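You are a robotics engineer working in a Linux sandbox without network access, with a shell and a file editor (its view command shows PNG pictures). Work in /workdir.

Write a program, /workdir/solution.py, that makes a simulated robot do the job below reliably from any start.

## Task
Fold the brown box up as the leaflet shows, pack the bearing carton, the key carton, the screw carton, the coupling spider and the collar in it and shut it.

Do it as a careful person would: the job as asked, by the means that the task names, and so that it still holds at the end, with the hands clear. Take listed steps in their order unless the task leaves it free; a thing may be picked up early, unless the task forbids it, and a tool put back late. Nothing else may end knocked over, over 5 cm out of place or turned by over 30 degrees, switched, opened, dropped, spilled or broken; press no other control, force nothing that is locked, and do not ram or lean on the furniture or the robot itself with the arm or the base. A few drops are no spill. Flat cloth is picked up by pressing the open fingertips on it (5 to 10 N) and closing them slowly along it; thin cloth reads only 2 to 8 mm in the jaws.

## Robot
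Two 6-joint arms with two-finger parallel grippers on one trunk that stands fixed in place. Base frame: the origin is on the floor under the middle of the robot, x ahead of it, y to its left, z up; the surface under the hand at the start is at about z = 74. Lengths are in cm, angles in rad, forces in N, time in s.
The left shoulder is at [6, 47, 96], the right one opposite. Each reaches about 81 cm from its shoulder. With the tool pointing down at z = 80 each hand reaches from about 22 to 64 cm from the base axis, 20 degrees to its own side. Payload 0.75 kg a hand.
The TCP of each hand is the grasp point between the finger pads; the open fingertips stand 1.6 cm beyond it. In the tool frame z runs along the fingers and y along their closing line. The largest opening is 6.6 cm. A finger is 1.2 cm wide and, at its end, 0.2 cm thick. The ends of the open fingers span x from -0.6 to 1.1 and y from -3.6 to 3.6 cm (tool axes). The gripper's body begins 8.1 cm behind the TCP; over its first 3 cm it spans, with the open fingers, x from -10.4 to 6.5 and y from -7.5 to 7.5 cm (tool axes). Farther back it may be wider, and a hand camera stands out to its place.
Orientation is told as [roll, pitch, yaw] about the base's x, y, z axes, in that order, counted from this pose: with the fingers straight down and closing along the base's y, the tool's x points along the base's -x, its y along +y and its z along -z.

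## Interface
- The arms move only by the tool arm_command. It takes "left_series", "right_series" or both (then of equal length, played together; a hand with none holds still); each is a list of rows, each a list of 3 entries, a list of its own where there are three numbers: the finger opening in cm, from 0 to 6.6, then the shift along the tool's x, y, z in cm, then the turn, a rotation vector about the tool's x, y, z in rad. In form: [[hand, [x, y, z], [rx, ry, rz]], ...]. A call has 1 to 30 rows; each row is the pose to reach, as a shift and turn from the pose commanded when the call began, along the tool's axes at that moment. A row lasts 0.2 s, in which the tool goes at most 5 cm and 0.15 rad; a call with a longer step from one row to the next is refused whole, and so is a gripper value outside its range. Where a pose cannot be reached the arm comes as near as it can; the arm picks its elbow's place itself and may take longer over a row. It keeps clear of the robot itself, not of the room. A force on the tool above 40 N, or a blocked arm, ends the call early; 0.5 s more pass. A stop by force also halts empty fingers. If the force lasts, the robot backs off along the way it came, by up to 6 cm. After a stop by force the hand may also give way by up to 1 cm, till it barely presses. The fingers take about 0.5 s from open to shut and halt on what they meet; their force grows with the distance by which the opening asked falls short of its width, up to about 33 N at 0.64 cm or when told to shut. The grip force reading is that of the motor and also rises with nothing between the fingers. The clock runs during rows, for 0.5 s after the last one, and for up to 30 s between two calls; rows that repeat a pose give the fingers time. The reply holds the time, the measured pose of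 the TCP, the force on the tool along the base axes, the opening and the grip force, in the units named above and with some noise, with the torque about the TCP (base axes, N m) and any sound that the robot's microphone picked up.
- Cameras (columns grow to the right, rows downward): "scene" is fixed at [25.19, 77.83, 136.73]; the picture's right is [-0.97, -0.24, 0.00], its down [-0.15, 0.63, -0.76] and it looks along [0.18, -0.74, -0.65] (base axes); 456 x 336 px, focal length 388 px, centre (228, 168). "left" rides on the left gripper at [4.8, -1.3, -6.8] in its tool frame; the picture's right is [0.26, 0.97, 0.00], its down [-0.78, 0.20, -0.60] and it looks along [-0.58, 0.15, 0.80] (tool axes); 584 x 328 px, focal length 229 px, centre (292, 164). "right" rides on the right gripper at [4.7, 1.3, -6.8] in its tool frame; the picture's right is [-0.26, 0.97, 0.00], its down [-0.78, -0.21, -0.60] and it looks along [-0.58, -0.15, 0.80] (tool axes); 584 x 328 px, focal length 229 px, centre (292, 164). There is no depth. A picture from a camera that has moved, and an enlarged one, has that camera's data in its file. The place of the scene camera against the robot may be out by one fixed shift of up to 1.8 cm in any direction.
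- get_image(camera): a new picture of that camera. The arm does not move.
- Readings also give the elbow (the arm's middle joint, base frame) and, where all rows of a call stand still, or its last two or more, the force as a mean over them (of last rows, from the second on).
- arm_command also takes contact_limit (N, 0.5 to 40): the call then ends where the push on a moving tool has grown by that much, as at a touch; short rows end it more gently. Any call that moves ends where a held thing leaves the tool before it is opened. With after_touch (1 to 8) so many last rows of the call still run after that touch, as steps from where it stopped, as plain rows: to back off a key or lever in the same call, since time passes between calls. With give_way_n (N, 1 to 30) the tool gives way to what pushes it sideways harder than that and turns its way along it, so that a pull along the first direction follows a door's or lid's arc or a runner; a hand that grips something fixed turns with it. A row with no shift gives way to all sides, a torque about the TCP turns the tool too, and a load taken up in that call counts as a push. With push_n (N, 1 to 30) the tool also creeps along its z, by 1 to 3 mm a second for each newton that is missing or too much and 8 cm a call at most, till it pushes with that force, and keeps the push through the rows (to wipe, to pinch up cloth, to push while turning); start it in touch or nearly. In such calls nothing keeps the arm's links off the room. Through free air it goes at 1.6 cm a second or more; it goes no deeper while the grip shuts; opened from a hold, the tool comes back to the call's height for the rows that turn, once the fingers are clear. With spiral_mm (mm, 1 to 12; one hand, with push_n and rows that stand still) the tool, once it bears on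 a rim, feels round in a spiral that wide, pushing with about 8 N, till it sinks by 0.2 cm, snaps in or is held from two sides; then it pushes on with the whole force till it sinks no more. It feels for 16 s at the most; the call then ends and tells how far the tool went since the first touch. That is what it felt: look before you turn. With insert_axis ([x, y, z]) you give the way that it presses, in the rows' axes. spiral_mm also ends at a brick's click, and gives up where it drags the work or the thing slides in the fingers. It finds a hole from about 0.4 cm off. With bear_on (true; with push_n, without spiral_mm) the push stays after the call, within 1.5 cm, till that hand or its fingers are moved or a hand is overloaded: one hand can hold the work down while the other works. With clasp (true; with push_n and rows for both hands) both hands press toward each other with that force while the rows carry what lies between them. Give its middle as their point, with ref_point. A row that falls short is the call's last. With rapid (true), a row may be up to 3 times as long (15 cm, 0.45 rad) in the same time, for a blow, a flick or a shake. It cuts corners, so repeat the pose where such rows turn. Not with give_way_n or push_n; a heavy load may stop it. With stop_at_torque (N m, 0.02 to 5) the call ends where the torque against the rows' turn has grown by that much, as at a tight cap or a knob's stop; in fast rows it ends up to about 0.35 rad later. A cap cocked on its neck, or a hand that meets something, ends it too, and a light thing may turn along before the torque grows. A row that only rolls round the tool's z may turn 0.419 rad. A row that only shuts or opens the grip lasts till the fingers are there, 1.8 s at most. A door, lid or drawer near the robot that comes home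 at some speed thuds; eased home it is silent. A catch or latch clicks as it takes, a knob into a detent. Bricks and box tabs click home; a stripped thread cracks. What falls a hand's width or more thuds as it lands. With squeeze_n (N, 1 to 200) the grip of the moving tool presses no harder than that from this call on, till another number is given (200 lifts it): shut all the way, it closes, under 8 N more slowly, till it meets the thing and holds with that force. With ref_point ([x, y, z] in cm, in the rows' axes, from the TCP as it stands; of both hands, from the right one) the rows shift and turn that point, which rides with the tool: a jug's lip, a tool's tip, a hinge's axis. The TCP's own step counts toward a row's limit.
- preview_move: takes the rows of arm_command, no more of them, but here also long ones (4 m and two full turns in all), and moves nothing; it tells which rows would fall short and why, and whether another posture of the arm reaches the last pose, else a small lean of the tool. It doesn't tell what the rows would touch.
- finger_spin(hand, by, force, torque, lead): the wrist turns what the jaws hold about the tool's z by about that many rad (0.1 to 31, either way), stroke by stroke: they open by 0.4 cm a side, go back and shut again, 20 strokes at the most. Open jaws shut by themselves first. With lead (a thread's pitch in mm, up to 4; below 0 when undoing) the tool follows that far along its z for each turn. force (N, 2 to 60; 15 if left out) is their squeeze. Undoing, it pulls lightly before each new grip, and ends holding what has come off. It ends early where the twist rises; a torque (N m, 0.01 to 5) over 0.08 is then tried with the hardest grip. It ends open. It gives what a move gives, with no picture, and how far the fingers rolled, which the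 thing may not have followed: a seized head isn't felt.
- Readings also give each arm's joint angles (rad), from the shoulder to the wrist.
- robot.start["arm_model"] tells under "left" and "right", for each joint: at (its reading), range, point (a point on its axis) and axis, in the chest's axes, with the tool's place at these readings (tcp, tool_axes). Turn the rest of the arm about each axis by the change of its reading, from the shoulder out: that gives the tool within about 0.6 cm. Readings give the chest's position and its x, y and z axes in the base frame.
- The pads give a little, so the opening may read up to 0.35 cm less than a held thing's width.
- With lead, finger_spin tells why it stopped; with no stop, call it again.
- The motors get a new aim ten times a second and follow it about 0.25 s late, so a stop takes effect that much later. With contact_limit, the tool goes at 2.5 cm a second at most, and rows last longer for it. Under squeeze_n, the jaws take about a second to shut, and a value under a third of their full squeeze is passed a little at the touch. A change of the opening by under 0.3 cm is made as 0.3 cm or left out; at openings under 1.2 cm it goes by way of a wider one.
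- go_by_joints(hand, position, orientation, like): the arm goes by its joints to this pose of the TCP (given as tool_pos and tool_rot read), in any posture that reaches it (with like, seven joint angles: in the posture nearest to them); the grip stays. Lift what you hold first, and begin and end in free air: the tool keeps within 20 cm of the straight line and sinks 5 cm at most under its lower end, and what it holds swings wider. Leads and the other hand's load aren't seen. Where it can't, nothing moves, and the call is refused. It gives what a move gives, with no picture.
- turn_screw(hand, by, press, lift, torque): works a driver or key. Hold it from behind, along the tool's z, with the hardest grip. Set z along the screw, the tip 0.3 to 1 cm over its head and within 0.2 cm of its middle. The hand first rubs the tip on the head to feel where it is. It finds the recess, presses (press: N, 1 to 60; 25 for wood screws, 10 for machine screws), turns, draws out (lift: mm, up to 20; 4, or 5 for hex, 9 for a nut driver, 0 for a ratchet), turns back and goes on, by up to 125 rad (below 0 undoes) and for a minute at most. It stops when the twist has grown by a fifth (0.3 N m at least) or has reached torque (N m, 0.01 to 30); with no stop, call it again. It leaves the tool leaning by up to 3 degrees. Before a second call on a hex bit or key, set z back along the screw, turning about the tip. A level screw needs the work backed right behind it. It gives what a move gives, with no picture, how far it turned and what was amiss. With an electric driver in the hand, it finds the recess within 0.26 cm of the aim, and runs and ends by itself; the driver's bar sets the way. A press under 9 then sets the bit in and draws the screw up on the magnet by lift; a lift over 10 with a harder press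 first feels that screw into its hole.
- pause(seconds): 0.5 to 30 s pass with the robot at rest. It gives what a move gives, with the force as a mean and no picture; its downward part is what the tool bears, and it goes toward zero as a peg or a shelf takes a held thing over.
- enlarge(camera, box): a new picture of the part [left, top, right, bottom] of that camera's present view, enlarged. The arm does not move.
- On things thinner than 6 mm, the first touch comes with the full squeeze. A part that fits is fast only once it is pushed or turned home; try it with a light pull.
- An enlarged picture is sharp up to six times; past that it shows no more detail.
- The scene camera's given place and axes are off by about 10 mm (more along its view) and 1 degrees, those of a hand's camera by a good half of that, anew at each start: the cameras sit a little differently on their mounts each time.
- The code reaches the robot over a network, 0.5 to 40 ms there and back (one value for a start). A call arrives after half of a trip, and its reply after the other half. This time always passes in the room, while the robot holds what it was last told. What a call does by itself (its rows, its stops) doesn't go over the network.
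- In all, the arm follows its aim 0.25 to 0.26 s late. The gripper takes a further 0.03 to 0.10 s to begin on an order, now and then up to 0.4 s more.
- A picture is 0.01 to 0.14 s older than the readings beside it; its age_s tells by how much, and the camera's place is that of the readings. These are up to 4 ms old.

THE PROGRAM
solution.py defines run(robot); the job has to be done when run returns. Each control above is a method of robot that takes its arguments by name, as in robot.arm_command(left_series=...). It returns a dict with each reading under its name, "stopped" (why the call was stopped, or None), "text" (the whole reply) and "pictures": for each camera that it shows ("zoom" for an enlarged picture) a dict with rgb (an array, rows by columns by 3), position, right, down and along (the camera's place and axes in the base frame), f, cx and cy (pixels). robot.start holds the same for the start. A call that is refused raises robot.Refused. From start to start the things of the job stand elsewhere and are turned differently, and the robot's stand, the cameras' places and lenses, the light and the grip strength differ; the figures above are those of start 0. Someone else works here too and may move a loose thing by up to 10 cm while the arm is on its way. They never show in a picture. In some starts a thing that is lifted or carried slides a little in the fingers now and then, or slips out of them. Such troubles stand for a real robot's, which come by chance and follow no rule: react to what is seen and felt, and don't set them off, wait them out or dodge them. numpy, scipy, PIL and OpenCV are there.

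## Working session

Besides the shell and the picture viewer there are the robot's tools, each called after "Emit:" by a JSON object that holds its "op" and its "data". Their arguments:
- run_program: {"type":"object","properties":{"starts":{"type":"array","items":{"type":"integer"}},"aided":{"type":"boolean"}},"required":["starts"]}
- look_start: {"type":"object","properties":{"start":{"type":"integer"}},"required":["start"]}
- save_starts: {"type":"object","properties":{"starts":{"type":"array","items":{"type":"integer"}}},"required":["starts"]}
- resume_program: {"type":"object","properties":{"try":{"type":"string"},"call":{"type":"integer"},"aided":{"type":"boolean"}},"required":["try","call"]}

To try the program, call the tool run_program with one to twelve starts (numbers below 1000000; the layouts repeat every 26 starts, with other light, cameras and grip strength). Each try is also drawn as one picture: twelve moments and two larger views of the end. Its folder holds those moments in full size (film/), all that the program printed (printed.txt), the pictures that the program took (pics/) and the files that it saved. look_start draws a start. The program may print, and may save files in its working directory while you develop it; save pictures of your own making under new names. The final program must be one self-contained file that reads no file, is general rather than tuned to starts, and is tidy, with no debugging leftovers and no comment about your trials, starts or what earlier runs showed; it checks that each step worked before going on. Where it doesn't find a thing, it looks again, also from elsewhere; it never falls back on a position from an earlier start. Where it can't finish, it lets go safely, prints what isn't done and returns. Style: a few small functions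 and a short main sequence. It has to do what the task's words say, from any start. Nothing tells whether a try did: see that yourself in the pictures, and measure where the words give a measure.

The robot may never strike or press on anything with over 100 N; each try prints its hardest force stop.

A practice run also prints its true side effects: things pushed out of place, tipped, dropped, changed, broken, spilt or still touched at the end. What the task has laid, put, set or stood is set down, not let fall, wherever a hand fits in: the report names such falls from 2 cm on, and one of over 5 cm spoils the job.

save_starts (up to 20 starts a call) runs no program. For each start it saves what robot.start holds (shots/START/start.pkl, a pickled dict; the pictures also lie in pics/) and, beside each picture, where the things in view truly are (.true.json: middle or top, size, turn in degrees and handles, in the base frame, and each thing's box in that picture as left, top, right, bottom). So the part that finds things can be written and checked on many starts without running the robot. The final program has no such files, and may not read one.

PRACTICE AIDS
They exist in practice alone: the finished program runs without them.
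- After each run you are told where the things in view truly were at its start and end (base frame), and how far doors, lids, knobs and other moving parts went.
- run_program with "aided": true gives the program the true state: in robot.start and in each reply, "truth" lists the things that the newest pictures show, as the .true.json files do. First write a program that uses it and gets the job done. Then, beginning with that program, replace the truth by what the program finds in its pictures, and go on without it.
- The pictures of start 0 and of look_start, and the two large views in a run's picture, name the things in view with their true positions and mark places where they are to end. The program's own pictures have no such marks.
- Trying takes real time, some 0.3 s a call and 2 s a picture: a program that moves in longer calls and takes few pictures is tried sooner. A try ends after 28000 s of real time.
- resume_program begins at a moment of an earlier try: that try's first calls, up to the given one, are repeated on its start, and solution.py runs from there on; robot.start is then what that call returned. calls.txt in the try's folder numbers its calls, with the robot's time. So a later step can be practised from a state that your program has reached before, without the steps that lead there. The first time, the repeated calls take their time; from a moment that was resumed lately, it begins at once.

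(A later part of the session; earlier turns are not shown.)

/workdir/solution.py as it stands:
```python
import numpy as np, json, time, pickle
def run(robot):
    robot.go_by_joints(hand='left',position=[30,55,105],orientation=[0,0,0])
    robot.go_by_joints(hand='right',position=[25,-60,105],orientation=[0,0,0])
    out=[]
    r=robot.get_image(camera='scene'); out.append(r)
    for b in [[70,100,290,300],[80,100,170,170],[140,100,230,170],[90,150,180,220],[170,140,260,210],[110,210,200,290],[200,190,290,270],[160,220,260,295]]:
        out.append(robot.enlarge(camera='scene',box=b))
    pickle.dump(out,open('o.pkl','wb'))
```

View /workdir/view/a.png

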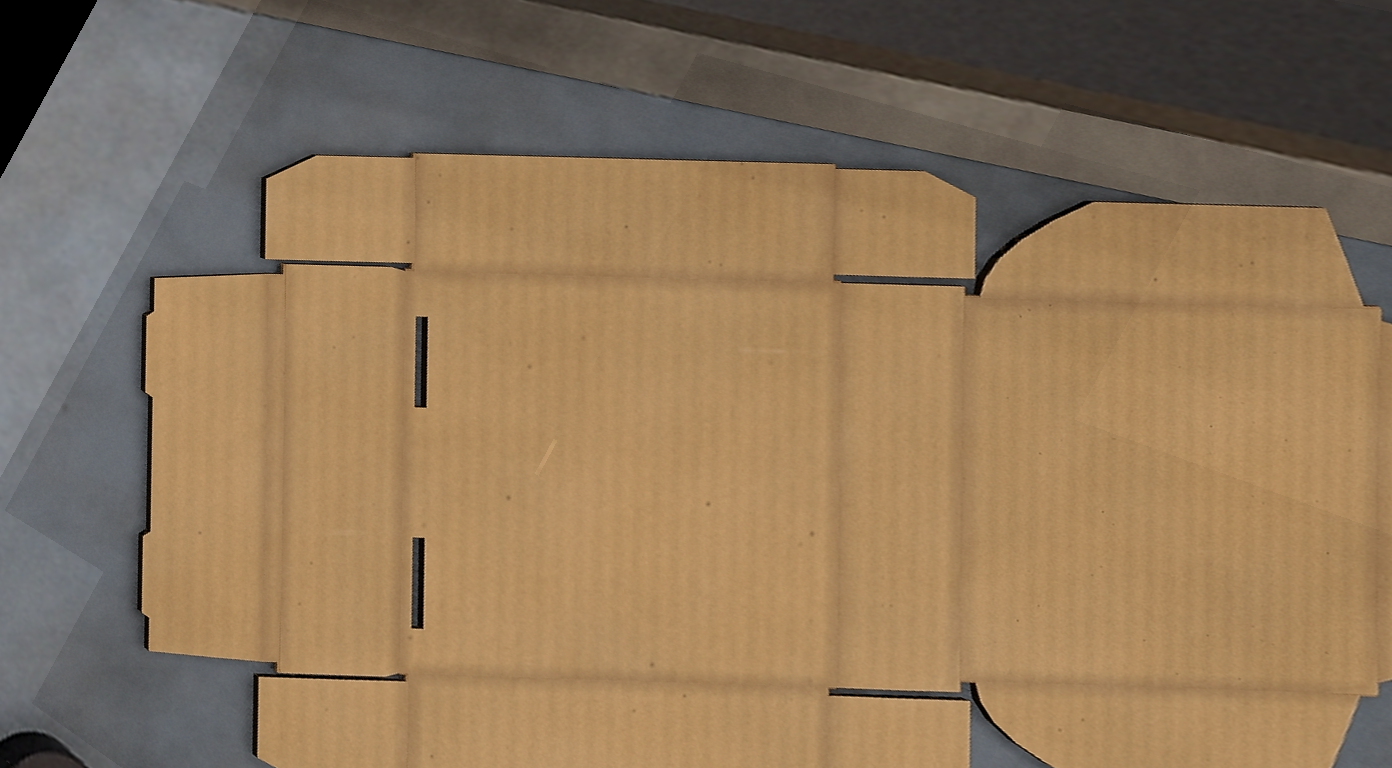

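```bash
cd /workdir && cat > /tmp/a.py <<'E'
import json,pickle,glob,cv2
import numpy as np
from PIL import Image
o=pickle.load(open('runs/005_start9/o.pkl','rb'))
c=np.array([35.6,10.2,74.3]);y=np.radians(10.4)
S=40
u=(np.arange(32*S)/S-12); v=(np.arange(60*S)/S-19)
V,U=np.meshgrid(v,u)
P=c+U[...,None]*np.array([np.cos(y),np.sin(y),0])+V[...,None]*np.array([-np.sin(y),np.cos(y),0])
out=np.zeros(U.shape+(3,),np.uint8)
for r in o:
    p=list(r['pictures'].values())[0]
    d=P-p['position'];z=d@p['along'];x=(d@p['right'])/z*p['f']+p['cx']-.5;yy=(d@p['down'])/z*p['f']+p['cy']-.5
    im=cv2.remap(p['rgb'],x.astype('f'),yy.astype('f'),cv2.INTER_CUBIC)
    m=(x>1)&(x<454)&(yy>1)&(yy<334)
    out[m]=im[m]
f=out.astype(float)
m=((f[...,0]-f[...,2])>45).astype(np.uint8)
cs,_=cv2.findContours(m,cv2.RETR_CCOMP,cv2.CHAIN_APPROX_NONE)
cs=sorted(cs,key=cv2.contourArea)[::-1]
for k in cs[:3]:
    a=cv2.approxPolyDP(k,3,True)[:,0]
    print([(round(q[1]/S-12,2),round(q[0]/S-19,2)) for q in a.tolist()])
    cv2.polylines(out,[a],True,(255,0,0),1)
Image.fromarray(out).resize((1500,800)).save('view/a.png')
E
python3 /tmp/a.py
```

```text
[(-4.42, -15.57), (-3.05, -15.6), (-2.85, -15.9), (0.32, -15.95), (0.55, -15.65), (6.12, -15.75), (6.32, -16.05), (9.38, -16.12), (9.75, -15.8), (11.02, -15.82), (11.6, -10.53), (11.95, -10.5), (12.02, -10.2), (12.15, -5.9), (12.02, -5.45), (12.15, -5.15), (12.38, -5.18), (12.23, -11.25), (15.52, -11.28), (16.65, -9.18), (16.75, -5.4), (16.95, -5.12), (17.5, 9.05), (17.57, 12.43), (17.4, 12.52), (17.52, 16.25), (16.52, 18.35), (13.25, 18.38), (13.15, 18.08), (12.98, 12.55), (12.73, 12.5), (12.62, 13.25), (12.8, 17.9), (12.73, 18.0), (12.43, 18.0), (12.38, 18.33), (12.48, 18.65), (13.3, 18.88), (14.02, 19.35), (14.95, 20.33), (15.82, 21.65), (16.68, 23.3),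 (17.02, 32.83), (16.82, 33.08), (13.0, 34.62), (12.93, 35.35), (12.5, 35.38), (12.38, 35.5), (11.38, 39.6), (11.25, 39.7), (-1.25, 39.77), (-2.57, 35.67), (-2.7, 35.5), (-3.2, 35.42), (-3.28, 34.83), (-7.1, 33.33), (-7.35, 33.08), (-7.58, 23.5), (-6.78, 21.77), (-6.0, 20.5), (-5.0, 19.42), (-4.4, 19.02), (-3.7, 18.83), (-3.68, 18.73), (-3.7, 18.27), (-4.08, 18.08), (-4.2, 13.12), (-4.45, 12.68), (-4.6, 12.77), (-4.47, 18.58), (-7.78, 18.6), (-8.85, 16.55), (-8.95, 12.9), (-9.18, 12.65), (-9.62, -4.7), (-9.43, -4.95), (-9.53, -8.85), (-8.57, -10.9), (-5.28, -10.97), (-5.05, -4.9), (-4.83, -4.95), (-4.75, -5.28), (-4.9, -5.88), (-5.0, -10.25), (-4.62, -10.22)]
[(-2.85, -4.65), (-2.78, -4.18), (0.97, -4.3), (0.95, -4.7), (0.72, -4.78)]
[(6.35, -4.78), (6.43, -4.32), (10.18, -4.4), (10.18, -4.82), (10.02, -4.9)]
```

View /workdir/view/a.png

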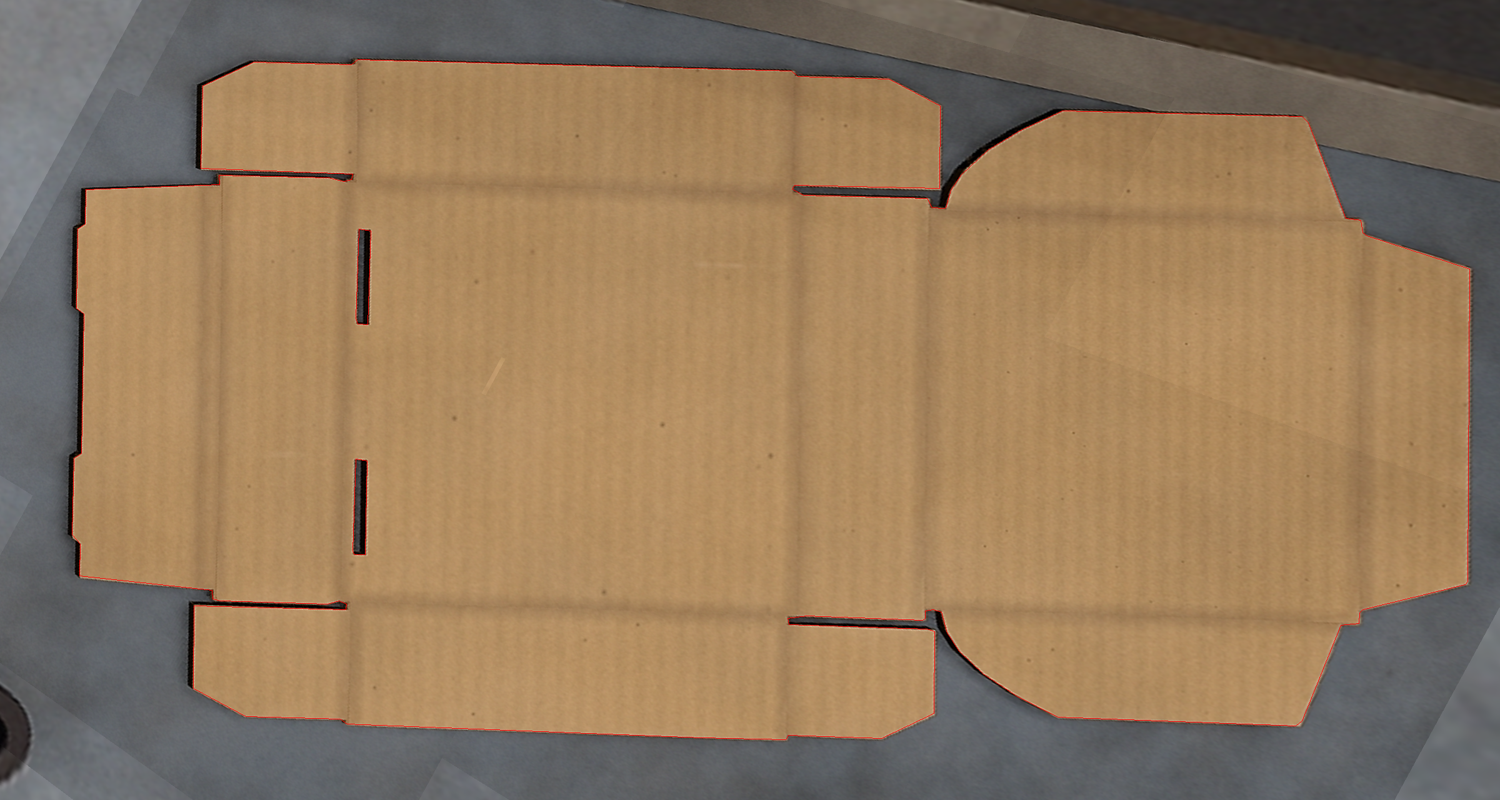

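```bash
cd /workdir && cat >> /tmp/a.py <<'E'
from scipy.optimize import least_squares
# symmetric pairs with known v
pairs=[((-9.62,-4.85),(16.95,-5.25),-8.32,13.0),((-9.18,12.75),(17.6,12.5),8.32,13.0),((-5.0,-10.25),(12.0,-10.5),-13.46,None),((-4.08,18.15),(12.8,18.0),13.45,None),((-3.2,35.47),(12.95,35.38),29.75,None),((-1.27,39.77),(11.36,39.7),33.7,None),((-4.42,-15.57),(11.02,-15.85),None,None),((-7.35,33.22),(17.03,33.0),None,None)]
def H(h,p): 
    q=np.append(h,1).reshape(3,3)@np.array([p[0],p[1],1]);return q[:2]/q[2]
def res(h):
    r=[]
    for a,b,v,u in pairs:
        A,B=H(h,a),H(h,b);r+=[A[0]+B[0],A[1]-B[1]]
        if v:r+=[A[1]-v,B[1]-v]
        if u:r+=[B[0]-u]
    return r
s=least_squares(res,[1,0,-4,0,1,-4,0,0]);print(np.round(s.fun,2))
for k in cs[:3]:
    a=cv2.approxPolyDP(k,3,True)[:,0]
    print([tuple(np.round(H(s.x,(q[1]/S-12,q[0]/S-19)),2).tolist()) for q in a.tolist()])
E
python3 /tmp/a.py | tail -6
```

```text
[-0.    0.02 -0.04 -0.06 -0.02 -0.01 -0.04  0.    0.04  0.02  0.04 -0.01
  0.03  0.04 -0.   -0.01  0.01  0.02 -0.04 -0.01 -0.05 -0.04  0.04  0.
  0.02  0.02 -0.02  0.03 -0.    0.05]
[(-7.58, -18.5), (-6.23, -18.51), (-6.02, -18.79), (-2.91, -18.79), (-2.69, -18.5), (2.76, -18.51), (2.97, -18.79), (5.95, -18.81), (6.31, -18.5), (7.55, -18.5), (7.94, -13.45), (8.28, -13.43), (8.35, -13.14), (8.33, -9.06), (8.19, -8.64), (8.31, -8.35), (8.53, -8.37), (8.57, -14.13), (11.79, -14.11), (12.81, -12.1), (12.79, -8.52), (12.97, -8.26), (13.04, 5.12), (13.0, 8.29), (12.83, 8.38), (12.83, 11.88), (11.79, 13.84), (8.62, 13.83), (8.54, 13.55), (8.54, 8.36), (8.3, 8.31), (8.18, 9.01), (8.2, 13.38), (8.13, 13.47), (7.84, 13.47), (7.78, 13.77), (7.87, 14.08), (8.66, 14.3), (9.34, 14.75), (10.21, 15.67), (11.01, 16.92), (11.78, 18.47), (11.81, 27.36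), (11.61, 27.59), (7.87, 29.01), (7.77, 29.69), (7.36, 29.71), (7.24, 29.82), (6.14, 33.63), (6.02, 33.72), (-6.07, 33.73), (-7.24, 29.9), (-7.35, 29.73), (-7.84, 29.66), (-7.89, 29.1), (-11.57, 27.67), (-11.8, 27.44), (-11.76, 18.46), (-10.93, 16.85), (-10.14, 15.65), (-9.13, 14.65), (-8.54, 14.28), (-7.85, 14.1), (-7.82, 14.0), (-7.84, 13.58), (-8.19, 13.39), (-8.18, 8.73), (-8.41, 8.3), (-8.56, 8.39), (-8.6, 13.86), (-11.82, 13.85), (-12.81, 11.91), (-12.81, 8.47), (-13.02, 8.23), (-12.99, -8.22), (-12.78, -8.45), (-12.77, -12.17), (-11.78, -14.11), (-8.54, -14.13), (-8.49, -8.35), (-8.27, -8.39), (-8.19, -8.7), (-8.32, -9.27), (-8.29, -13.43), (-7.93, -13.41)]
[(-6.35, -8.08), (-6.29, -7.63), (-2.62, -7.69), (-2.63, -8.07), (-2.85, -8.15)]
[(2.64, -8.07), (2.7, -7.65), (6.36, -7.67), (6.37, -8.07), (6.23, -8.14)]
```

```bash
mkdir -p /workdir/dev && cd /workdir
cat > dev/lib0.py <<'E'
import numpy as np, pickle, time, cv2
from scipy.spatial.transform import Rotation as Rot
np.set_printoptions(precision=2, suppress=True, linewidth=200)
R0 = np.diag([-1., 1, -1])
def rv(v): return Rot.from_rotvec(v).as_matrix()
def lg(R): return Rot.from_matrix(R).as_rotvec()
def from_rpy(a): return Rot.from_euler('xyz', a).as_matrix() @ R0
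def to_rpy(R): return Rot.from_matrix(R @ R0).as_euler('xyz')
def unit(v): v=np.asarray(v,float); return v/np.linalg.norm(v)
class Kin:
    def __init__(s, m):
        k=[0,1,3,4,5,6]
        s.at=np.array(m['at'])[k]; s.rng=np.array(m['range'])[k]
        s.pt=np.array(m['point'])[k]+[0,0,96]; s.ax=np.array([unit(m['axis'][i]) for i in k])
        s.p=np.array(m['tcp'])+[0,0,96]; s.R=Rot.from_matrix(np.array(m['tool_axes']).T).as_matrix()
    def fk(s,q,full=False):
        R=np.eye(3);t=np.zeros(3);P=[];A=[]
        Rs=Rot.from_rotvec(s.ax*(q-s.at)[:,None]).as_matrix()
        for i in range(6):
            P.append(R@s.pt[i]+t);A.append(R@s.ax[i])
            t=R@(s.pt[i]-Rs[i]@s.pt[i])+t;R=R@Rs[i]
        p=R@s.p+t
        if full:
            P=np.array(P);A=np.array(A)
            return p,R@s.R,np.vstack([np.cross(A,p-P).T,A.T]),P
        return p,R@s.R
    def ik(s,p,R,q):
        q=q.copy()
        for _ in range(60):
            a,B,J,_p=s.fk(q,True); e=np.r_[p-a,20*lg(R@B.T)]
            if np.abs(e).max()<1e-3: break
            J=J*np.array([1,1,1,20,20,20])[:,None]
            d=np.linalg.solve(J.T@J+.05*np.eye(6),J.T@e)
            q=np.clip(q+d/max(1,np.abs(d).max()/.3),s.rng[:,0],s.rng[:,1])
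        return q,np.abs(e).max()
def q6(r,h): return np.array(r[h+'_joint angles'])[[0,1,3,4,5,6]]
class Bot:
    def __init__(s, robot):
        s.robot=robot; s.r=robot.start; s.log=[]
        s.cmd={h:(np.array(s.r[h+'_tool_pos']),from_rpy(s.r[h+'_tool_rot']),s.r[h+'_width']) for h in('left','right')}
    def meas(s,h): return np.array(s.r[h+'_tool_pos']),from_rpy(s.r[h+'_tool_rot'])
    def move(s,step=4.,hold=1,turn=.14,**kw):
        ser={}
        for h in('left','right'):
            if h not in kw: continue
            wps=kw.pop(h); p0,Q0,w0=s.cmd[h]; p,Q,w=p0,Q0,w0; rows=[]
            for p1,Q1,w1 in wps:
                p1=np.array(p1,float); d=lg(Q.T@Q1)
                n=max(1,int(np.ceil(max(np.linalg.norm(p1-p)/step,np.linalg.norm(d)/turn))))
                for i in range(1,n+1):
                    rows.append((p+(p1-p)*i/n,Q@rv(d*i/n),min(6.6,w1)))
                p,Q,w=p1,Q1,w1
            ser[h]=rows
        n=max(map(len,ser.values()))+hold
        for h in ser: ser[h]+= [ser[h][-1]]*(n-len(ser[h]))
        for i in range(0,n,30):
            a={}
            for h in ser:
                p0,Q0,_=s.cmd[h]
                a[h+'_series']=[[float(w),(Q0.T@(p-p0)).tolist(),lg(Q0.T@Q).tolist()] for p,Q,w in ser[h][i:i+30]]
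                s.cmd[h]=ser[h][i:i+30][-1]
            s.r=s.robot.arm_command(**a,**kw)
            s.log.append((dict(s.cmd),s.r))
            extra=[l for l in s.r['text'].split('\n') if not l.startswith(('clock','left_','right_','chest','left joints','right joints'))]
            if s.r['stopped'] or extra: print('  !',s.r['stopped'],extra)
        return s.r
    def pic(s,c):
        r=s.robot.get_image(camera=c); s.log.append((dict(s.cmd),{**s.r,**r})); return r
    def save(s): pickle.dump((s.robot.start,s.log),open('log.pkl','wb'))
def lean(h,p,a,spin=0):
    """tool leaning by a away from the shoulder, spun about z"""
    d=np.array(p[:2])-[6,47 if h=='left' else -47]; az=np.arctan2(d[1],d[0])
    return rv([0,0,az])@rv([0,-a,0])@R0@rv([0,0,spin])
def angles(r):
    return {t['name'][10:]:t['now'] for t in r['truth'] if t['name'].startswith('brown box') and 'now' in t}
def boxpose(r):
    t=[t for t in r['truth'] if t['name']=='brown box']
    return (t[0]['centre'],t[0]['yaw'],t[0]['tilt']) if t else None
E
cat > dev/e1.py <<'E'
def run(robot):
    b=Bot(robot); c=np.array(boxpose(robot.start)[0]); rs=np.random.RandomState(1)
    park={'left':[30,40,102],'right':[30,-40,102]}
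    b.move(**{h:[(park[h],lean(h,park[h],0),6.6)] for h in park})
    b.pic('scene')
    for h,sg in(('left',1),('right',-1)):
        for i in range(12):
            p=c+[rs.uniform(-4,8),sg*rs.uniform(-6,8),rs.uniform(5,22)]
            d=np.linalg.norm(p[:2]-[6,47*sg])
            a=max(rs.uniform(0,.5),np.arcsin(np.clip((d-56)/20,0,1)))
            Q=lean(h,p,a)@rv([rs.uniform(-.4,.4),0,0])@rv([0,0,rs.uniform(-1.8,1.8)])
            b.move(**{h:[(p,Q,[6.6,6.6,3,0][i%4])]},hold=3)
            m=b.meas(h); print(h,p,m[0]-p,np.degrees(lg(m[1]@Q.T)),b.r[h+'_ft_force'])
            b.pic(h)
            if i%4==3: b.pic('scene')
        b.move(**{h:[(park[h],lean(h,park[h],0),6.6)]})
    b.save()
E
cat dev/lib0.py dev/e1.py > solution.py
```

```text
(no output)
```

Emit:
{"op": "run_program", "data": {"starts": [17,3,9], "aided": true}}

```text
start 17: the program ran to its end; ended at 85 s after 58 calls; force stops 0; side effects: none; picture: runs/006_start17/film.png
truly, at the start (base frame, cm): brown box middle [34.8, 2.0, 74.1], turned 2.0 degrees; bearing carton middle [59.6, 17.3, 74.9], turned -93.0 degrees; brown box inside top [34.8, 2.2, 74.3], turned 2.0 degrees; key carton middle [54.4, 9.2, 74.9], turned -106.0 degrees; screw carton middle [57.0, -0.6, 75.0], turned 59.0 degrees; coupling spider middle [59.1, -12.1, 74.8], turned 162.0 degrees; collar middle [57.5, -25.2, 74.8], turned -1.0 degrees; brown box inner wall middle [35.5, -14.5, 74.1], turned to 0.0 degrees (shut 90.0, open 0.0); brown box wall top middle [35.4, -11.8, 74.1], turned to -0.0 degrees (shut 90.0, open 0.0); brown box front wall middle [35.2, -9.0, 74.1], turned to -0.0 degrees (shut 90.0, open 0.0); brown box left front ear middle [24.7, -9.7, 74.1], turned to -0.0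 degrees (shut 90.0, open 0.0); brown box lid middle [33.8, 23.6, 74.1], turned to 0.0 degrees (shut 90.0, open 0.0); brown box back wall middle [34.3, 13.1, 74.1], turned to -0.0 degrees (shut 90.0, open 0.0); brown box right front ear middle [45.8, -8.7, 74.1], turned to -0.0 degrees (shut 90.0, open 0.0); brown box right lid wing middle [43.4, 24.4, 74.1], turned to 0.0 degrees (shut 90.0, open 0.0); brown box right back ear middle [44.8, 13.5, 74.1], turned to 0.0 degrees (shut 90.0, open 0.0)
truly, at the end (base frame, cm): brown box middle [34.8, 2.0, 74.1], turned 2.0 degrees; bearing carton middle [59.6, 17.3, 74.9], turned -93.0 degrees; brown box inside top [34.8, 2.2, 74.3], turned 2.0 degrees; key carton middle [54.4, 9.2, 74.9], turned -106.0 degrees; screw carton middle [57.0, -0.6, 75.0], turned 59.0 degrees; coupling spider middle [59.1, -12.1, 74.8], turned 162.0 degrees; collar middle [57.5, -25.2, 74.8], turned -1.0 degrees; yellow hex key middle [30.5, 41.5, 80.0], turned -90.0 degrees; key block middle [30.5, 41.5, 76.1], turned -90.0 degrees; small drill bush middle [39.8, 41.0, 75.7], turned -90.0 degrees; brown box lid flap middle [33.4, 33.7, 74.1], turned to 0.0 degrees (shut 90.0, open 0.0); small drill bush middle [44.9, 41.0, 75.7], turned -90.0 degrees; rest button middle [47.5, 46.0, 75.5], turned -90.0 degrees; bush block middle [47.5, 43.5, 74.6], turned -90.0 degrees; brown box lid middle [33.8, 23.6, 74.1], turned to 0.0 degrees (shut 90.0, open 0.0); large drill bush middle [50.0, 41.0, 75.7], turned -90.0 degrees
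truly, parts that move: brown box inner wall turns from 90 (shut) to 0 (open) degrees: 0 at the start, 0 to 0 on the way, 0 at the end; brown box wall top turns from 90 (shut) to 0 (open) degrees: -0 at the start, -0 to -0 on the way, -0 at the end; brown box front wall turns from 90 (shut) to 0 (open) degrees: -0 at the start, -0 to -0 on the way, -0 at the end; brown box left front ear turns from 90 (shut) to 0 (open) degrees: -0 at the start, -0 to -0 on the way, -0 at the end; brown box lid turns from 90 (shut) to 0 (open) degrees: 0 at the start, 0 to 0 on the way, 0 at the end; brown box back wall turns from 90 (shut) to 0 (open) degrees: -0 at the start, -0 to -0 on the way, -0 at the end; brown box right front ear turns from 90 (shut) to 0 (open) degrees: -0 at the start, -0 to -0 on the way, -0 at the end; brown box right lid wing turns from 90 (shut) to 0 (open) degrees: 0 at the start, 0 to 0 on the way, 0 at the end
left [35.8   6.08 79.1 ] [0.17 0.25 0.02] [ 0.47 -0.11 -0.17] [-3.2, 5.5, 1.4]
left [33.04  0.84 85.85] [-0.12  0.35 -0.99] [1.25 0.07 0.41] [-1.5, 2.5, -2.4]
left [33.25  8.29 79.57] [ 0.1   0.01 -0.49] [ 0.94 -0.08 -0.32] [3.5, -5.5, -2.5]
left [32.48 -1.23 92.71] [ 0.09  0.48 -1.41] [1.43 0.44 0.47] [-0.2, 0.3, -4.4]
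left [41.32  8.52 80.55] [-0.07  0.1   0.07] [ 0.04 -0.24  0.31] [-6.1, 7.1, 1.5]
left [31.98  1.9  95.38] [ 0.37 -0.01 -0.85] [ 0.93 -0.02 -0.13] [5.1, -7.4, 0.1]
left [39.04  7.68 79.41] [-0.09 -0.15  0.33] [-0.18 -0.29 -0.01] [-2.7, 2.1, 1.8]
left [34.17  7.05 80.85] [-0.09  0.59 -0.98] [ 1.28  0.53 -0.04] [0.0, 0.0, -3.2]
left [34.25 -2.18 79.43] [ 0.21  0.33 -0.04] [ 0.57 -0.3  -0.04] [-2.6, 5.6, 1.4]
left [36.7  -3.25 88.86] [-0.2   0.05 -0.02] [ 0.61 -0.08  0.28] [-7.5, 9.3, -0.8]
left [32.03  1.8  90.9 ] [ 0.25  0.07 -0.85] [ 1.05 -0.27 -0.08] [4.2, -8.2, -1.3]
left [38.77  3.21 95.16] [ 0.06 -0.03 -0.89] [ 0.81  0.07 -0.62] [6.2, -6.1, -0.5]
right [32.47 -3.3  85.86] [ 0.02 -0.29  0.07] [-0.06  0.08 -0.37] [-3.0, -6.9, 0.3]
right [39.81 -2.16 94.12] [-0.27 -0.18 -1.43] [-1.67  0.56 -0.21] [-0.2, 0.0, -2.9]
right [34.04 -4.54 86.38] [ 0.2  -0.13 -0.73] [-0.74  0.14  0.05] [4.0, 5.4, -2.5]
right [32.18 -5.29 86.75] [-0.27 -0.12  0.08] [-0.05  0.01  0.12] [-4.8, -5.6, 0.2]
right [41.64 -0.03 79.15] [-0.22  0.01  0.11] [-0.27 -0.24  0.64] [-6.4, -7.0, 1.8]
right [41.43  3.   94.55] [-0.13  0.02 -0.23] [-0.51  0.03  0.52] [-7.0, -8.0, -2.3]
right [39.09 -5.96 82.03] [ 0.06 -0.1  -0.94] [-0.65  0.55 -0.35] [4.4, 7.8, -1.7]
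right [31.59 -2.58 91.92] [-0.04  0.15 -0.67] [-0.82  0.   -0.33] [2.5, 7.3, -1.3]
right [31.04  7.63 79.58] [ 0.37 -0.24  0.03] [-0.65 -0.37 -0.04] [-3.0, -10.7, 1.2]
right [37.43 -3.79 81.21] [-0.15  0.07 -0.98] [-0.75  0.53  0.54] [5.9, 7.2, -2.1]
right [37.53  7.74 92.71] [ 0.24 -0.24 -0.02] [-0.36 -0.15 -0.6 ] [-5.8, -11.9, -1.5]
right [41.16 -2.46 88.56] [-0.03 -0.11  0.05] [-0.28 -0.06 -0.24] [-8.2, -8.0, -1.0]

start 3: the program ran to its end; ended at 83 s after 58 calls; force stops 0; side effects: none; picture: runs/006_start3/film.png
truly, at the start (base frame, cm): brown box middle [34.3, 1.8, 74.1], turned 24.0 degrees; bearing carton middle [56.3, 25.7, 74.9], turned 40.0 degrees; brown box inside top [34.2, 1.9, 74.3], turned 24.0 degrees; key carton middle [57.1, 3.4, 74.9], turned -174.0 degrees; screw carton middle [57.5, -4.3, 75.0], turned -83.0 degrees; coupling spider middle [51.8, -23.8, 74.8], turned 151.0 degrees; collar middle [55.8, -15.4, 74.8], turned 30.0 degrees; brown box back wall middle [29.8, 11.9, 74.1], turned to -0.0 degrees (shut 90.0, open 0.0); brown box right back ear middle [39.5, 16.1, 74.1], turned to 0.0 degrees (shut 90.0, open 0.0); brown box right side middle [44.0, 6.0, 74.1], turned to 0.0 degrees (shut 90.0, open 0.0); brown box left back ear middle [20.2, 7.7, 74.1], turned to 0.0 degrees (shut 90.0, open 0.0); brown box lid middle [25.6, 21.6, 74.1], turned to -0.0 degrees (shut 90.0, open 0.0); brown box left side middle [24.6, -2.4, 74.1], turned to 0.0 degrees (shut 90.0, open 0.0); brown box right lid wing middle [34.3, 25.7, 74.1], turned to 0.0 degrees (shut 90.0, open 0.0); brown box left front ear middle [29.1, -12.7, 74.1], turned to -0.0 degrees (shut 90.0, open 0.0); brown box left lid wing middle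 [16.7, 18.1, 74.1], turned to 0.0 degrees (shut 90.0, open 0.0)
truly, at the end (base frame, cm): brown box middle [34.3, 1.8, 74.1], turned 24.0 degrees; bearing carton middle [56.3, 25.7, 74.9], turned 40.0 degrees; brown box inside top [34.2, 1.9, 74.3], turned 24.0 degrees; key carton middle [57.1, 3.4, 74.9], turned -174.0 degrees; coupling spider middle [51.8, -23.8, 74.8], turned 151.0 degrees; collar middle [55.8, -15.4, 74.8], turned 30.0 degrees; yellow hex key middle [30.5, 41.5, 80.0], turned -90.0 degrees; key block middle [30.5, 41.5, 76.1], turned -90.0 degrees; small drill bush middle [39.8, 41.0, 75.7], turned -90.0 degrees; star knob middle [30.0, 52.2, 75.1], turned -90.0 degrees; rest button middle [42.4, 46.0, 75.5], turned -90.0 degrees; small drill bush middle [44.9, 41.0, 75.7], turned -90.0 degrees; brown box lid flap middle [21.6, 30.9, 74.1], turned to 0.0 degrees (shut 90.0, open 0.0); spacer sleeve middle [37.5, 55.5, 76.1], turned -90.0 degrees; brown box right lid wing middle [34.3, 25.7, 74.1], turned to 0.0 degrees (shut 90.0, open 0.0); rest button middle [47.5, 46.0, 75.5], turned -90.0 degrees
truly, parts that move: brown box back wall turns from 90 (shut) to 0 (open) degrees: -0 at the start, -0 to -0 on the way, -0 at the end; brown box right back ear turns from 90 (shut) to 0 (open) degrees: 0 at the start, 0 to 0 on the way, 0 at the end; brown box right side turns from 90 (shut) to 0 (open) degrees: 0 at the start, 0 to 0 on the way, 0 at the end; brown box left back ear turns from 90 (shut) to 0 (open) degrees: 0 at the start, 0 to 0 on the way, 0 at the end; brown box lid turns from 90 (shut) to 0 (open) degrees: -0 at the start, -0 to -0 on the way, -0 at the end; brown box left side turns from 90 (shut) to 0 (open) degrees: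 0 at the start, 0 to 0 on the way, 0 at the end; brown box right lid wing turns from 90 (shut) to 0 (open) degrees: 0 at the start, 0 to 0 on the way, 0 at the end; brown box left front ear turns from 90 (shut) to 0 (open) degrees: -0 at the start, -0 to -0 on the way, -0 at the end
left [35.3   5.88 79.1 ] [0.11 0.02 0.07] [0.13 0.01 0.07] [-2.5, 5.5, 1.1]
left [32.54  0.64 85.85] [-0.33  0.25 -1.01] [1.14 0.42 0.01] [-0.9, 0.2, -4.0]
left [32.75  8.09 79.57] [-0.2  -0.08 -0.68] [ 0.49  0.26 -0.64] [3.3, -5.0, -2.2]
left [31.98 -1.43 92.71] [ 0.09  0.46 -1.18] [1.37 0.39 0.53] [-0.5, 1.3, -2.3]
left [40.82  8.32 80.55] [-0.12 -0.09  0.18] [-0.22  0.08  0.26] [-4.3, 6.5, 1.0]
left [31.48  1.7  95.38] [ 0.19  0.15 -0.74] [ 1.04  0.23 -0.41] [5.5, -6.7, -0.5]
left [38.54  7.48 79.41] [-0.2  -0.16  0.25] [-0.25  0.25  0.04] [-4.6, 3.5, 1.3]
left [33.67  6.85 80.85] [-0.07  0.31 -0.82] [0.84 0.64 0.09] [0.2, -1.1, -4.1]
left [33.75 -2.38 79.43] [0.1  0.1  0.21] [ 0.33 -0.09 -0.3 ] [-3.5, 7.3, 2.0]
left [36.2  -3.45 88.86] [-0.31  0.    0.18] [ 0.27 -0.25  0.12] [-5.7, 8.0, 0.2]
left [31.53  1.6  90.9 ] [ 0.16 -0.02 -0.62] [ 0.88  0.14 -0.14] [4.4, -7.8, -0.8]
left [38.27  3.01 95.16] [-0.08 -0.07 -0.79] [ 0.69  0.68 -0.38] [6.6, -6.5, -0.3]
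right [31.97 -3.5  85.86] [ 0.12 -0.11  0.12] [ 0.04 -0.15 -0.59] [-3.9, -6.9, 0.3]
right [39.31 -2.36 94.12] [-0.31  0.04 -1.41] [-1.58  0.89 -0.22] [-0.3, 0.5, -3.6]
right [33.54 -4.74 86.38] [ 0.3  -0.16 -0.58] [-0.71  0.61 -0.05] [3.4, 6.0, -2.5]
right [31.68 -5.49 86.75] [-0.38 -0.04  0.06] [-0.04  0.26  0.37] [-3.7, -4.7, 0.9]
right [41.14 -0.23 79.15] [-0.36  0.07  0.18] [-0.1   0.2   0.62] [-5.7, -6.7, 1.6]
right [40.93  2.8  94.55] [-0.34  0.27 -0.71] [-0.86  0.65  0.7 ] [-5.0, -5.9, -2.3]
right [38.59 -6.16 82.03] [ 0.1  -0.24 -0.85] [-0.67  0.66 -0.47] [4.6, 6.0, -2.0]
right [31.09 -2.78 91.92] [ 0.01  0.02 -0.74] [-1.06  0.24 -0.16] [2.0, 4.4, -1.3]
right [30.54  7.43 79.58] [ 0.42 -0.16 -0.01] [-0.67 -0.05  0.15] [-1.9, -9.3, 0.8]
right [36.93 -3.99 81.21] [-0.1   0.09 -0.88] [-0.88  0.56  0.39] [4.3, 7.4, -2.2]
right [37.03  7.54 92.71] [ 0.43 -0.31 -0.07] [-0.39  0.24 -0.81] [-5.1, -11.2, -2.0]
right [40.66 -2.66 88.56] [-0.11  0.05  0.02] [-0.06  0.13 -0.17] [-7.3, -6.7, -1.9]

start 9: the program ran to its end; ended at 84 s after 58 calls; force stops 0; side effects: none; picture: runs/006_start9/film.png
truly, at the start (base frame, cm): brown box middle [35.6, 10.2, 74.1], turned 10.0 degrees; bearing carton middle [61.1, 35.1, 74.9], turned 5.0 degrees; brown box inside top [35.5, 10.4, 74.3], turned 10.0 degrees; key carton middle [54.4, 23.8, 74.9], turned -145.0 degrees; screw carton middle [57.8, 11.0, 75.0], turned -22.0 degrees; coupling spider middle [59.3, 3.7, 74.8], turned -33.0 degrees; collar middle [52.7, -10.3, 74.8], turned 61.0 degrees; brown box right lid wing middle [41.0, 33.5, 74.1], turned to 0.0 degrees (shut 90.0, open 0.0); brown box right back ear middle [44.0, 22.9, 74.1], turned to 0.0 degrees (shut 90.0, open 0.0);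 brown box lid middle [31.7, 31.5, 74.1], turned to 0.0 degrees (shut 90.0, open 0.0); brown box left front ear middle [27.2, -2.8, 74.1], turned to -0.0 degrees (shut 90.0, open 0.0); brown box lid flap middle [29.9, 41.4, 74.1], turned to 0.0 degrees (shut 90.0, open 0.0); brown box back wall middle [33.6, 21.1, 74.1], turned to -0.0 degrees (shut 90.0, open 0.0); brown box inner wall middle [38.6, -6.0, 74.1], turned to 0.0 degrees (shut 90.0, open 0.0); brown box wall top middle [38.1, -3.4, 74.1], turned to -0.0 degrees (shut 90.0, open 0.0); brown box front wall middle [37.6, -0.7, 74.1], turned to -0.0 degrees (shut 90.0, open 0.0)
truly, at the end (base frame, cm): brown box middle [35.6, 10.2, 74.1], turned 10.0 degrees; bearing carton middle [61.1, 35.1, 74.9], turned 5.0 degrees; brown box inside top [35.5, 10.4, 74.3], turned 10.0 degrees; key carton middle [54.4, 23.8, 74.9], turned -145.0 degrees; screw carton middle [57.8, 11.0, 75.0], turned -22.0 degrees; coupling spider middle [59.3, 3.7, 74.8], turned -33.0 degrees; collar middle [52.7, -10.3, 74.8], turned 61.0 degrees; yellow hex key middle [30.5, 56.5, 80.0], turned -90.0 degrees; brown box lid flap middle [29.9, 41.4, 74.1], turned to 0.0 degrees (shut 90.0, open 0.0); brown box lid middle [31.7, 31.5, 74.1], turned to 0.0 degrees (shut 90.0, open 0.0); brown box left lid wing middle [22.2, 30.1, 74.1], turned to 0.0 degrees (shut 90.0, open 0.0); brown box right lid wing middle [41.0, 33.5, 74.1], turned to 0.0 degrees (shut 90.0, open 0.0); key block middle [30.5, 56.5, 76.1], turned -90.0 degrees; small drill bush middle [39.8, 56.0, 75.7], turned -90.0 degrees; brown box back wall middle [33.6, 21.1, 74.1], turned to -0.0 degrees (shut 90.0, open 0.0); small drill bush middle [44.9, 56.0, 75.7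], turned -90.0 degrees
truly, parts that move: brown box right lid wing turns from 90 (shut) to 0 (open) degrees: 0 at the start, 0 to 0 on the way, 0 at the end; brown box right back ear turns from 90 (shut) to 0 (open) degrees: 0 at the start, 0 to 0 on the way, 0 at the end; brown box lid turns from 90 (shut) to 0 (open) degrees: 0 at the start, 0 to 0 on the way, 0 at the end; brown box left front ear turns from 90 (shut) to 0 (open) degrees: -0 at the start, -0 to -0 on the way, -0 at the end; brown box lid flap turns from 90 (shut) to 0 (open) degrees: 0 at the start, 0 to 0 on the way, 0 at the end; brown box back wall turns from 90 (shut) to 0 (open) degrees: -0 at the start, -0 to -0 on the way, -0 at the end; brown box inner wall turns from 90 (shut) to 0 (open) degrees: 0 at the start, 0 to 0 on the way, 0 at the end; brown box wall top turns from 90 (shut) to 0 (open) degrees: -0 at the start, -0 to -0 on the way, -0 at the end
left [36.6  14.28 79.1 ] [0.27 0.51 0.31] [ 0.54 -0.38  0.1 ] [-2.1, 2.9, 1.6]
left [33.84  9.04 85.85] [-0.15  0.4  -0.93] [1.52 0.13 0.2 ] [0.3, 0.3, -3.3]
left [34.05 16.49 79.57] [ 0.08 -0.13 -0.27] [ 0.65 -0.25 -0.63] [3.2, -3.2, -1.6]
left [33.28  6.97 92.71] [ 0.15  0.49 -1.02] [1.68 0.16 0.74] [0.2, 0.2, -4.3]
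left [42.12 16.72 80.55] [ 0.08  0.07 -0.06] [ 0.13 -0.26  0.11] [-5.0, 3.7, -0.1]
left [32.78 10.1  95.38] [ 0.33  0.08 -0.58] [ 1.05 -0.32 -0.46] [5.2, -4.9, 0.6]
left [39.84 15.88 79.41] [-0.05 -0.01  0.12] [ 0.17 -0.21 -0.07] [-2.8, 0.9, 2.5]
left [34.97 15.25 80.85] [ 0.02  0.36 -0.65] [ 0.88  0.44 -0.11] [0.9, -0.9, -3.3]
left [35.05  6.02 79.43] [ 0.26  0.42 -0.01] [ 0.79 -0.48 -0.03] [-1.7, 4.1, 2.6]
left [37.5   4.95 88.86] [-0.16  0.1  -0.16] [ 0.85 -0.37  0.11] [-5.4, 6.2, -0.3]
left [32.83 10.   90.9 ] [ 0.32  0.05 -0.66] [ 0.78 -0.45  0.18] [3.3, -5.4, -2.0]
left [39.57 11.41 95.16] [-0.02 -0.12 -0.5 ] [ 0.76 -0.04 -0.7 ] [4.7, -4.0, 0.2]
right [33.27  4.9  85.86] [ 0.07 -0.07  0.14] [ 0.12  0.21 -0.36] [-3.5, -8.2, -0.5]
right [40.61  6.04 94.12] [-0.05 -0.19 -1.49] [-1.54  0.79 -0.25] [-0.9, -0.5, -2.5]
right [34.84  3.66 86.38] [ 0.22 -0.26 -1.03] [-1.23  0.47 -0.  ] [4.2, 7.0, -2.2]
right [32.98  2.91 86.75] [-0.4   0.12  0.15] [0.03 0.11 0.08] [-2.8, -3.6, 0.7]
right [42.44  8.17 79.15] [-0.39  0.15  0.15] [-0.34  0.15  0.56] [-4.8, -7.9, 1.9]
right [42.23 11.2  94.55] [-0.45 -0.04 -2.01] [-1.64  1.07  0.59] [0.1, 1.0, -3.4]
right [39.89  2.24 82.03] [0.31 0.3  0.56] [ 0.8  -0.13 -0.18] [0.0, 1.0, 2.9]
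right [32.39  5.62 91.92] [ 0.22 -0.24 -1.22] [-0.95  0.23 -0.17] [2.4, 2.7, -1.7]
right [31.84 15.83 79.58] [ 0.44 -0.18  0.14] [-0.18 -0.25 -0.13] [-2.1, -8.4, 2.7]
right [38.23  4.41 81.21] [-0.25 -0.03 -1.22] [-1.13  0.5   0.61] [5.1, 8.2, -3.1]
right [38.33 15.94 92.71] [-0.35  0.05 -1.65] [-1.52  0.63  0.04] [2.4, 5.5, -1.7]
right [41.96  5.74 88.56] [-0.27  0.12  0.11] [0.02 0.35 0.16] [-7.0, -8.0, -0.4]
```

```bash
ls /workdir/runs
```

```text
003_start2
004_start2
005_start9
006_start17
006_start3
006_start9
```

```bash
cd /workdir && cat > dev/an.py <<'E'
import sys; sys.path.insert(0,'/workdir/dev')
from lib0 import *
from PIL import Image
HALF=[(0,-18.5),(2.72,-18.5),(2.95,-18.8),(6.0,-18.8),(6.27,-18.5),(7.56,-18.5),(7.93,-14.12),(7.93,-13.45),(8.3,-13.45),(8.32,-9.1),(8.19,-8.65),(8.19,-8.33),(8.53,-8.33),(8.55,-14.13),(11.8,-14.13),(12.8,-12.13),(12.8,-8.33),(13.0,-8.33),(13.0,8.32),(12.82,8.32),(12.82,11.88),(11.8,13.85),(8.57,13.85),(8.55,8.32),(8.18,8.32),(8.18,13.45),(7.82,13.45),(7.82,14.08),(8.6,14.3),(9.25,14.7),(10.18,15.66),(10.97,16.9),(11.8,18.47),(11.8,27.55),(7.85,29.05),(7.82,29.75),(7.3,29.75),(6.1,33.72),(0,33.72)]
OUT=np.array(HALF+[(-u,v) for u,v in HALF[-2:0:-1]])
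def proj(p,P):
    d=P-p['position'];z=d@p['along']
    return np.stack([(d@p['right'])/z*p['f']+p['cx']-.5,(d@p['down'])/z*p['f']+p['cy']-.5],-1),z
def dense(poly,step=.25):
    P=[];N=[]
    for a,b in zip(poly,np.roll(poly,-1,0)):
        L=np.linalg.norm(b-a);n=max(1,int(L/step));t=(b-a)/L
        for i in range(n):P.append(a+(b-a)*(i+.5)/n);N.append([t[1],-t[0]])
    return np.array(P),np.array(N)
def truebox(tr):
    th={t['name']:t for t in tr};b=th['brown box'];y=np.radians(b['yaw'])
    return np.array(b['centre'][:2]+[74.]),y
def sheet(ims,nc,name='view/a.png',scale=1):
    ims=[np.asarray(i) for i in ims]
    h=max(i.shape[0] for i in ims);w=max(i.shape[1] for i in ims)
    W=Image.new('RGB',(w*nc,h*((len(ims)+nc-1)//nc)))
    for i,m in enumerate(ims):W.paste(Image.fromarray(m),((i%nc)*w,(i//nc)*h))
    if scale!=1:W=W.resize((int(W.width*scale),int(W.height*scale)),Image.LANCZOS)
    W.save('/workdir/'+name)
E
cat > /tmp/a.py <<'E'
import sys; sys.path.insert(0,'/workdir/dev')
from an import *
st,log=pickle.load(open('runs/006_start17/log.pkl','rb'))
c,y=truebox(st['truth']);P,N=dense(OUT);W=np.c_[P,np.full(len(P),.3)]@rv([0,0,y]).T+c
ims=[]
for cmd,r in log:
    for k,p in r['pictures'].items():
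        im=p['rgb'].copy();x,z=proj(p,W)
        for q in x[z>1]:
            if abs(q).max()<1000: cv2.circle(im,tuple(np.round(q).astype(int)),1,(255,0,0),-1)
        ims.append(im)
sheet(ims[:12],3,scale=.85)
E
python3 /tmp/a.py
```

```text
(no output)
```

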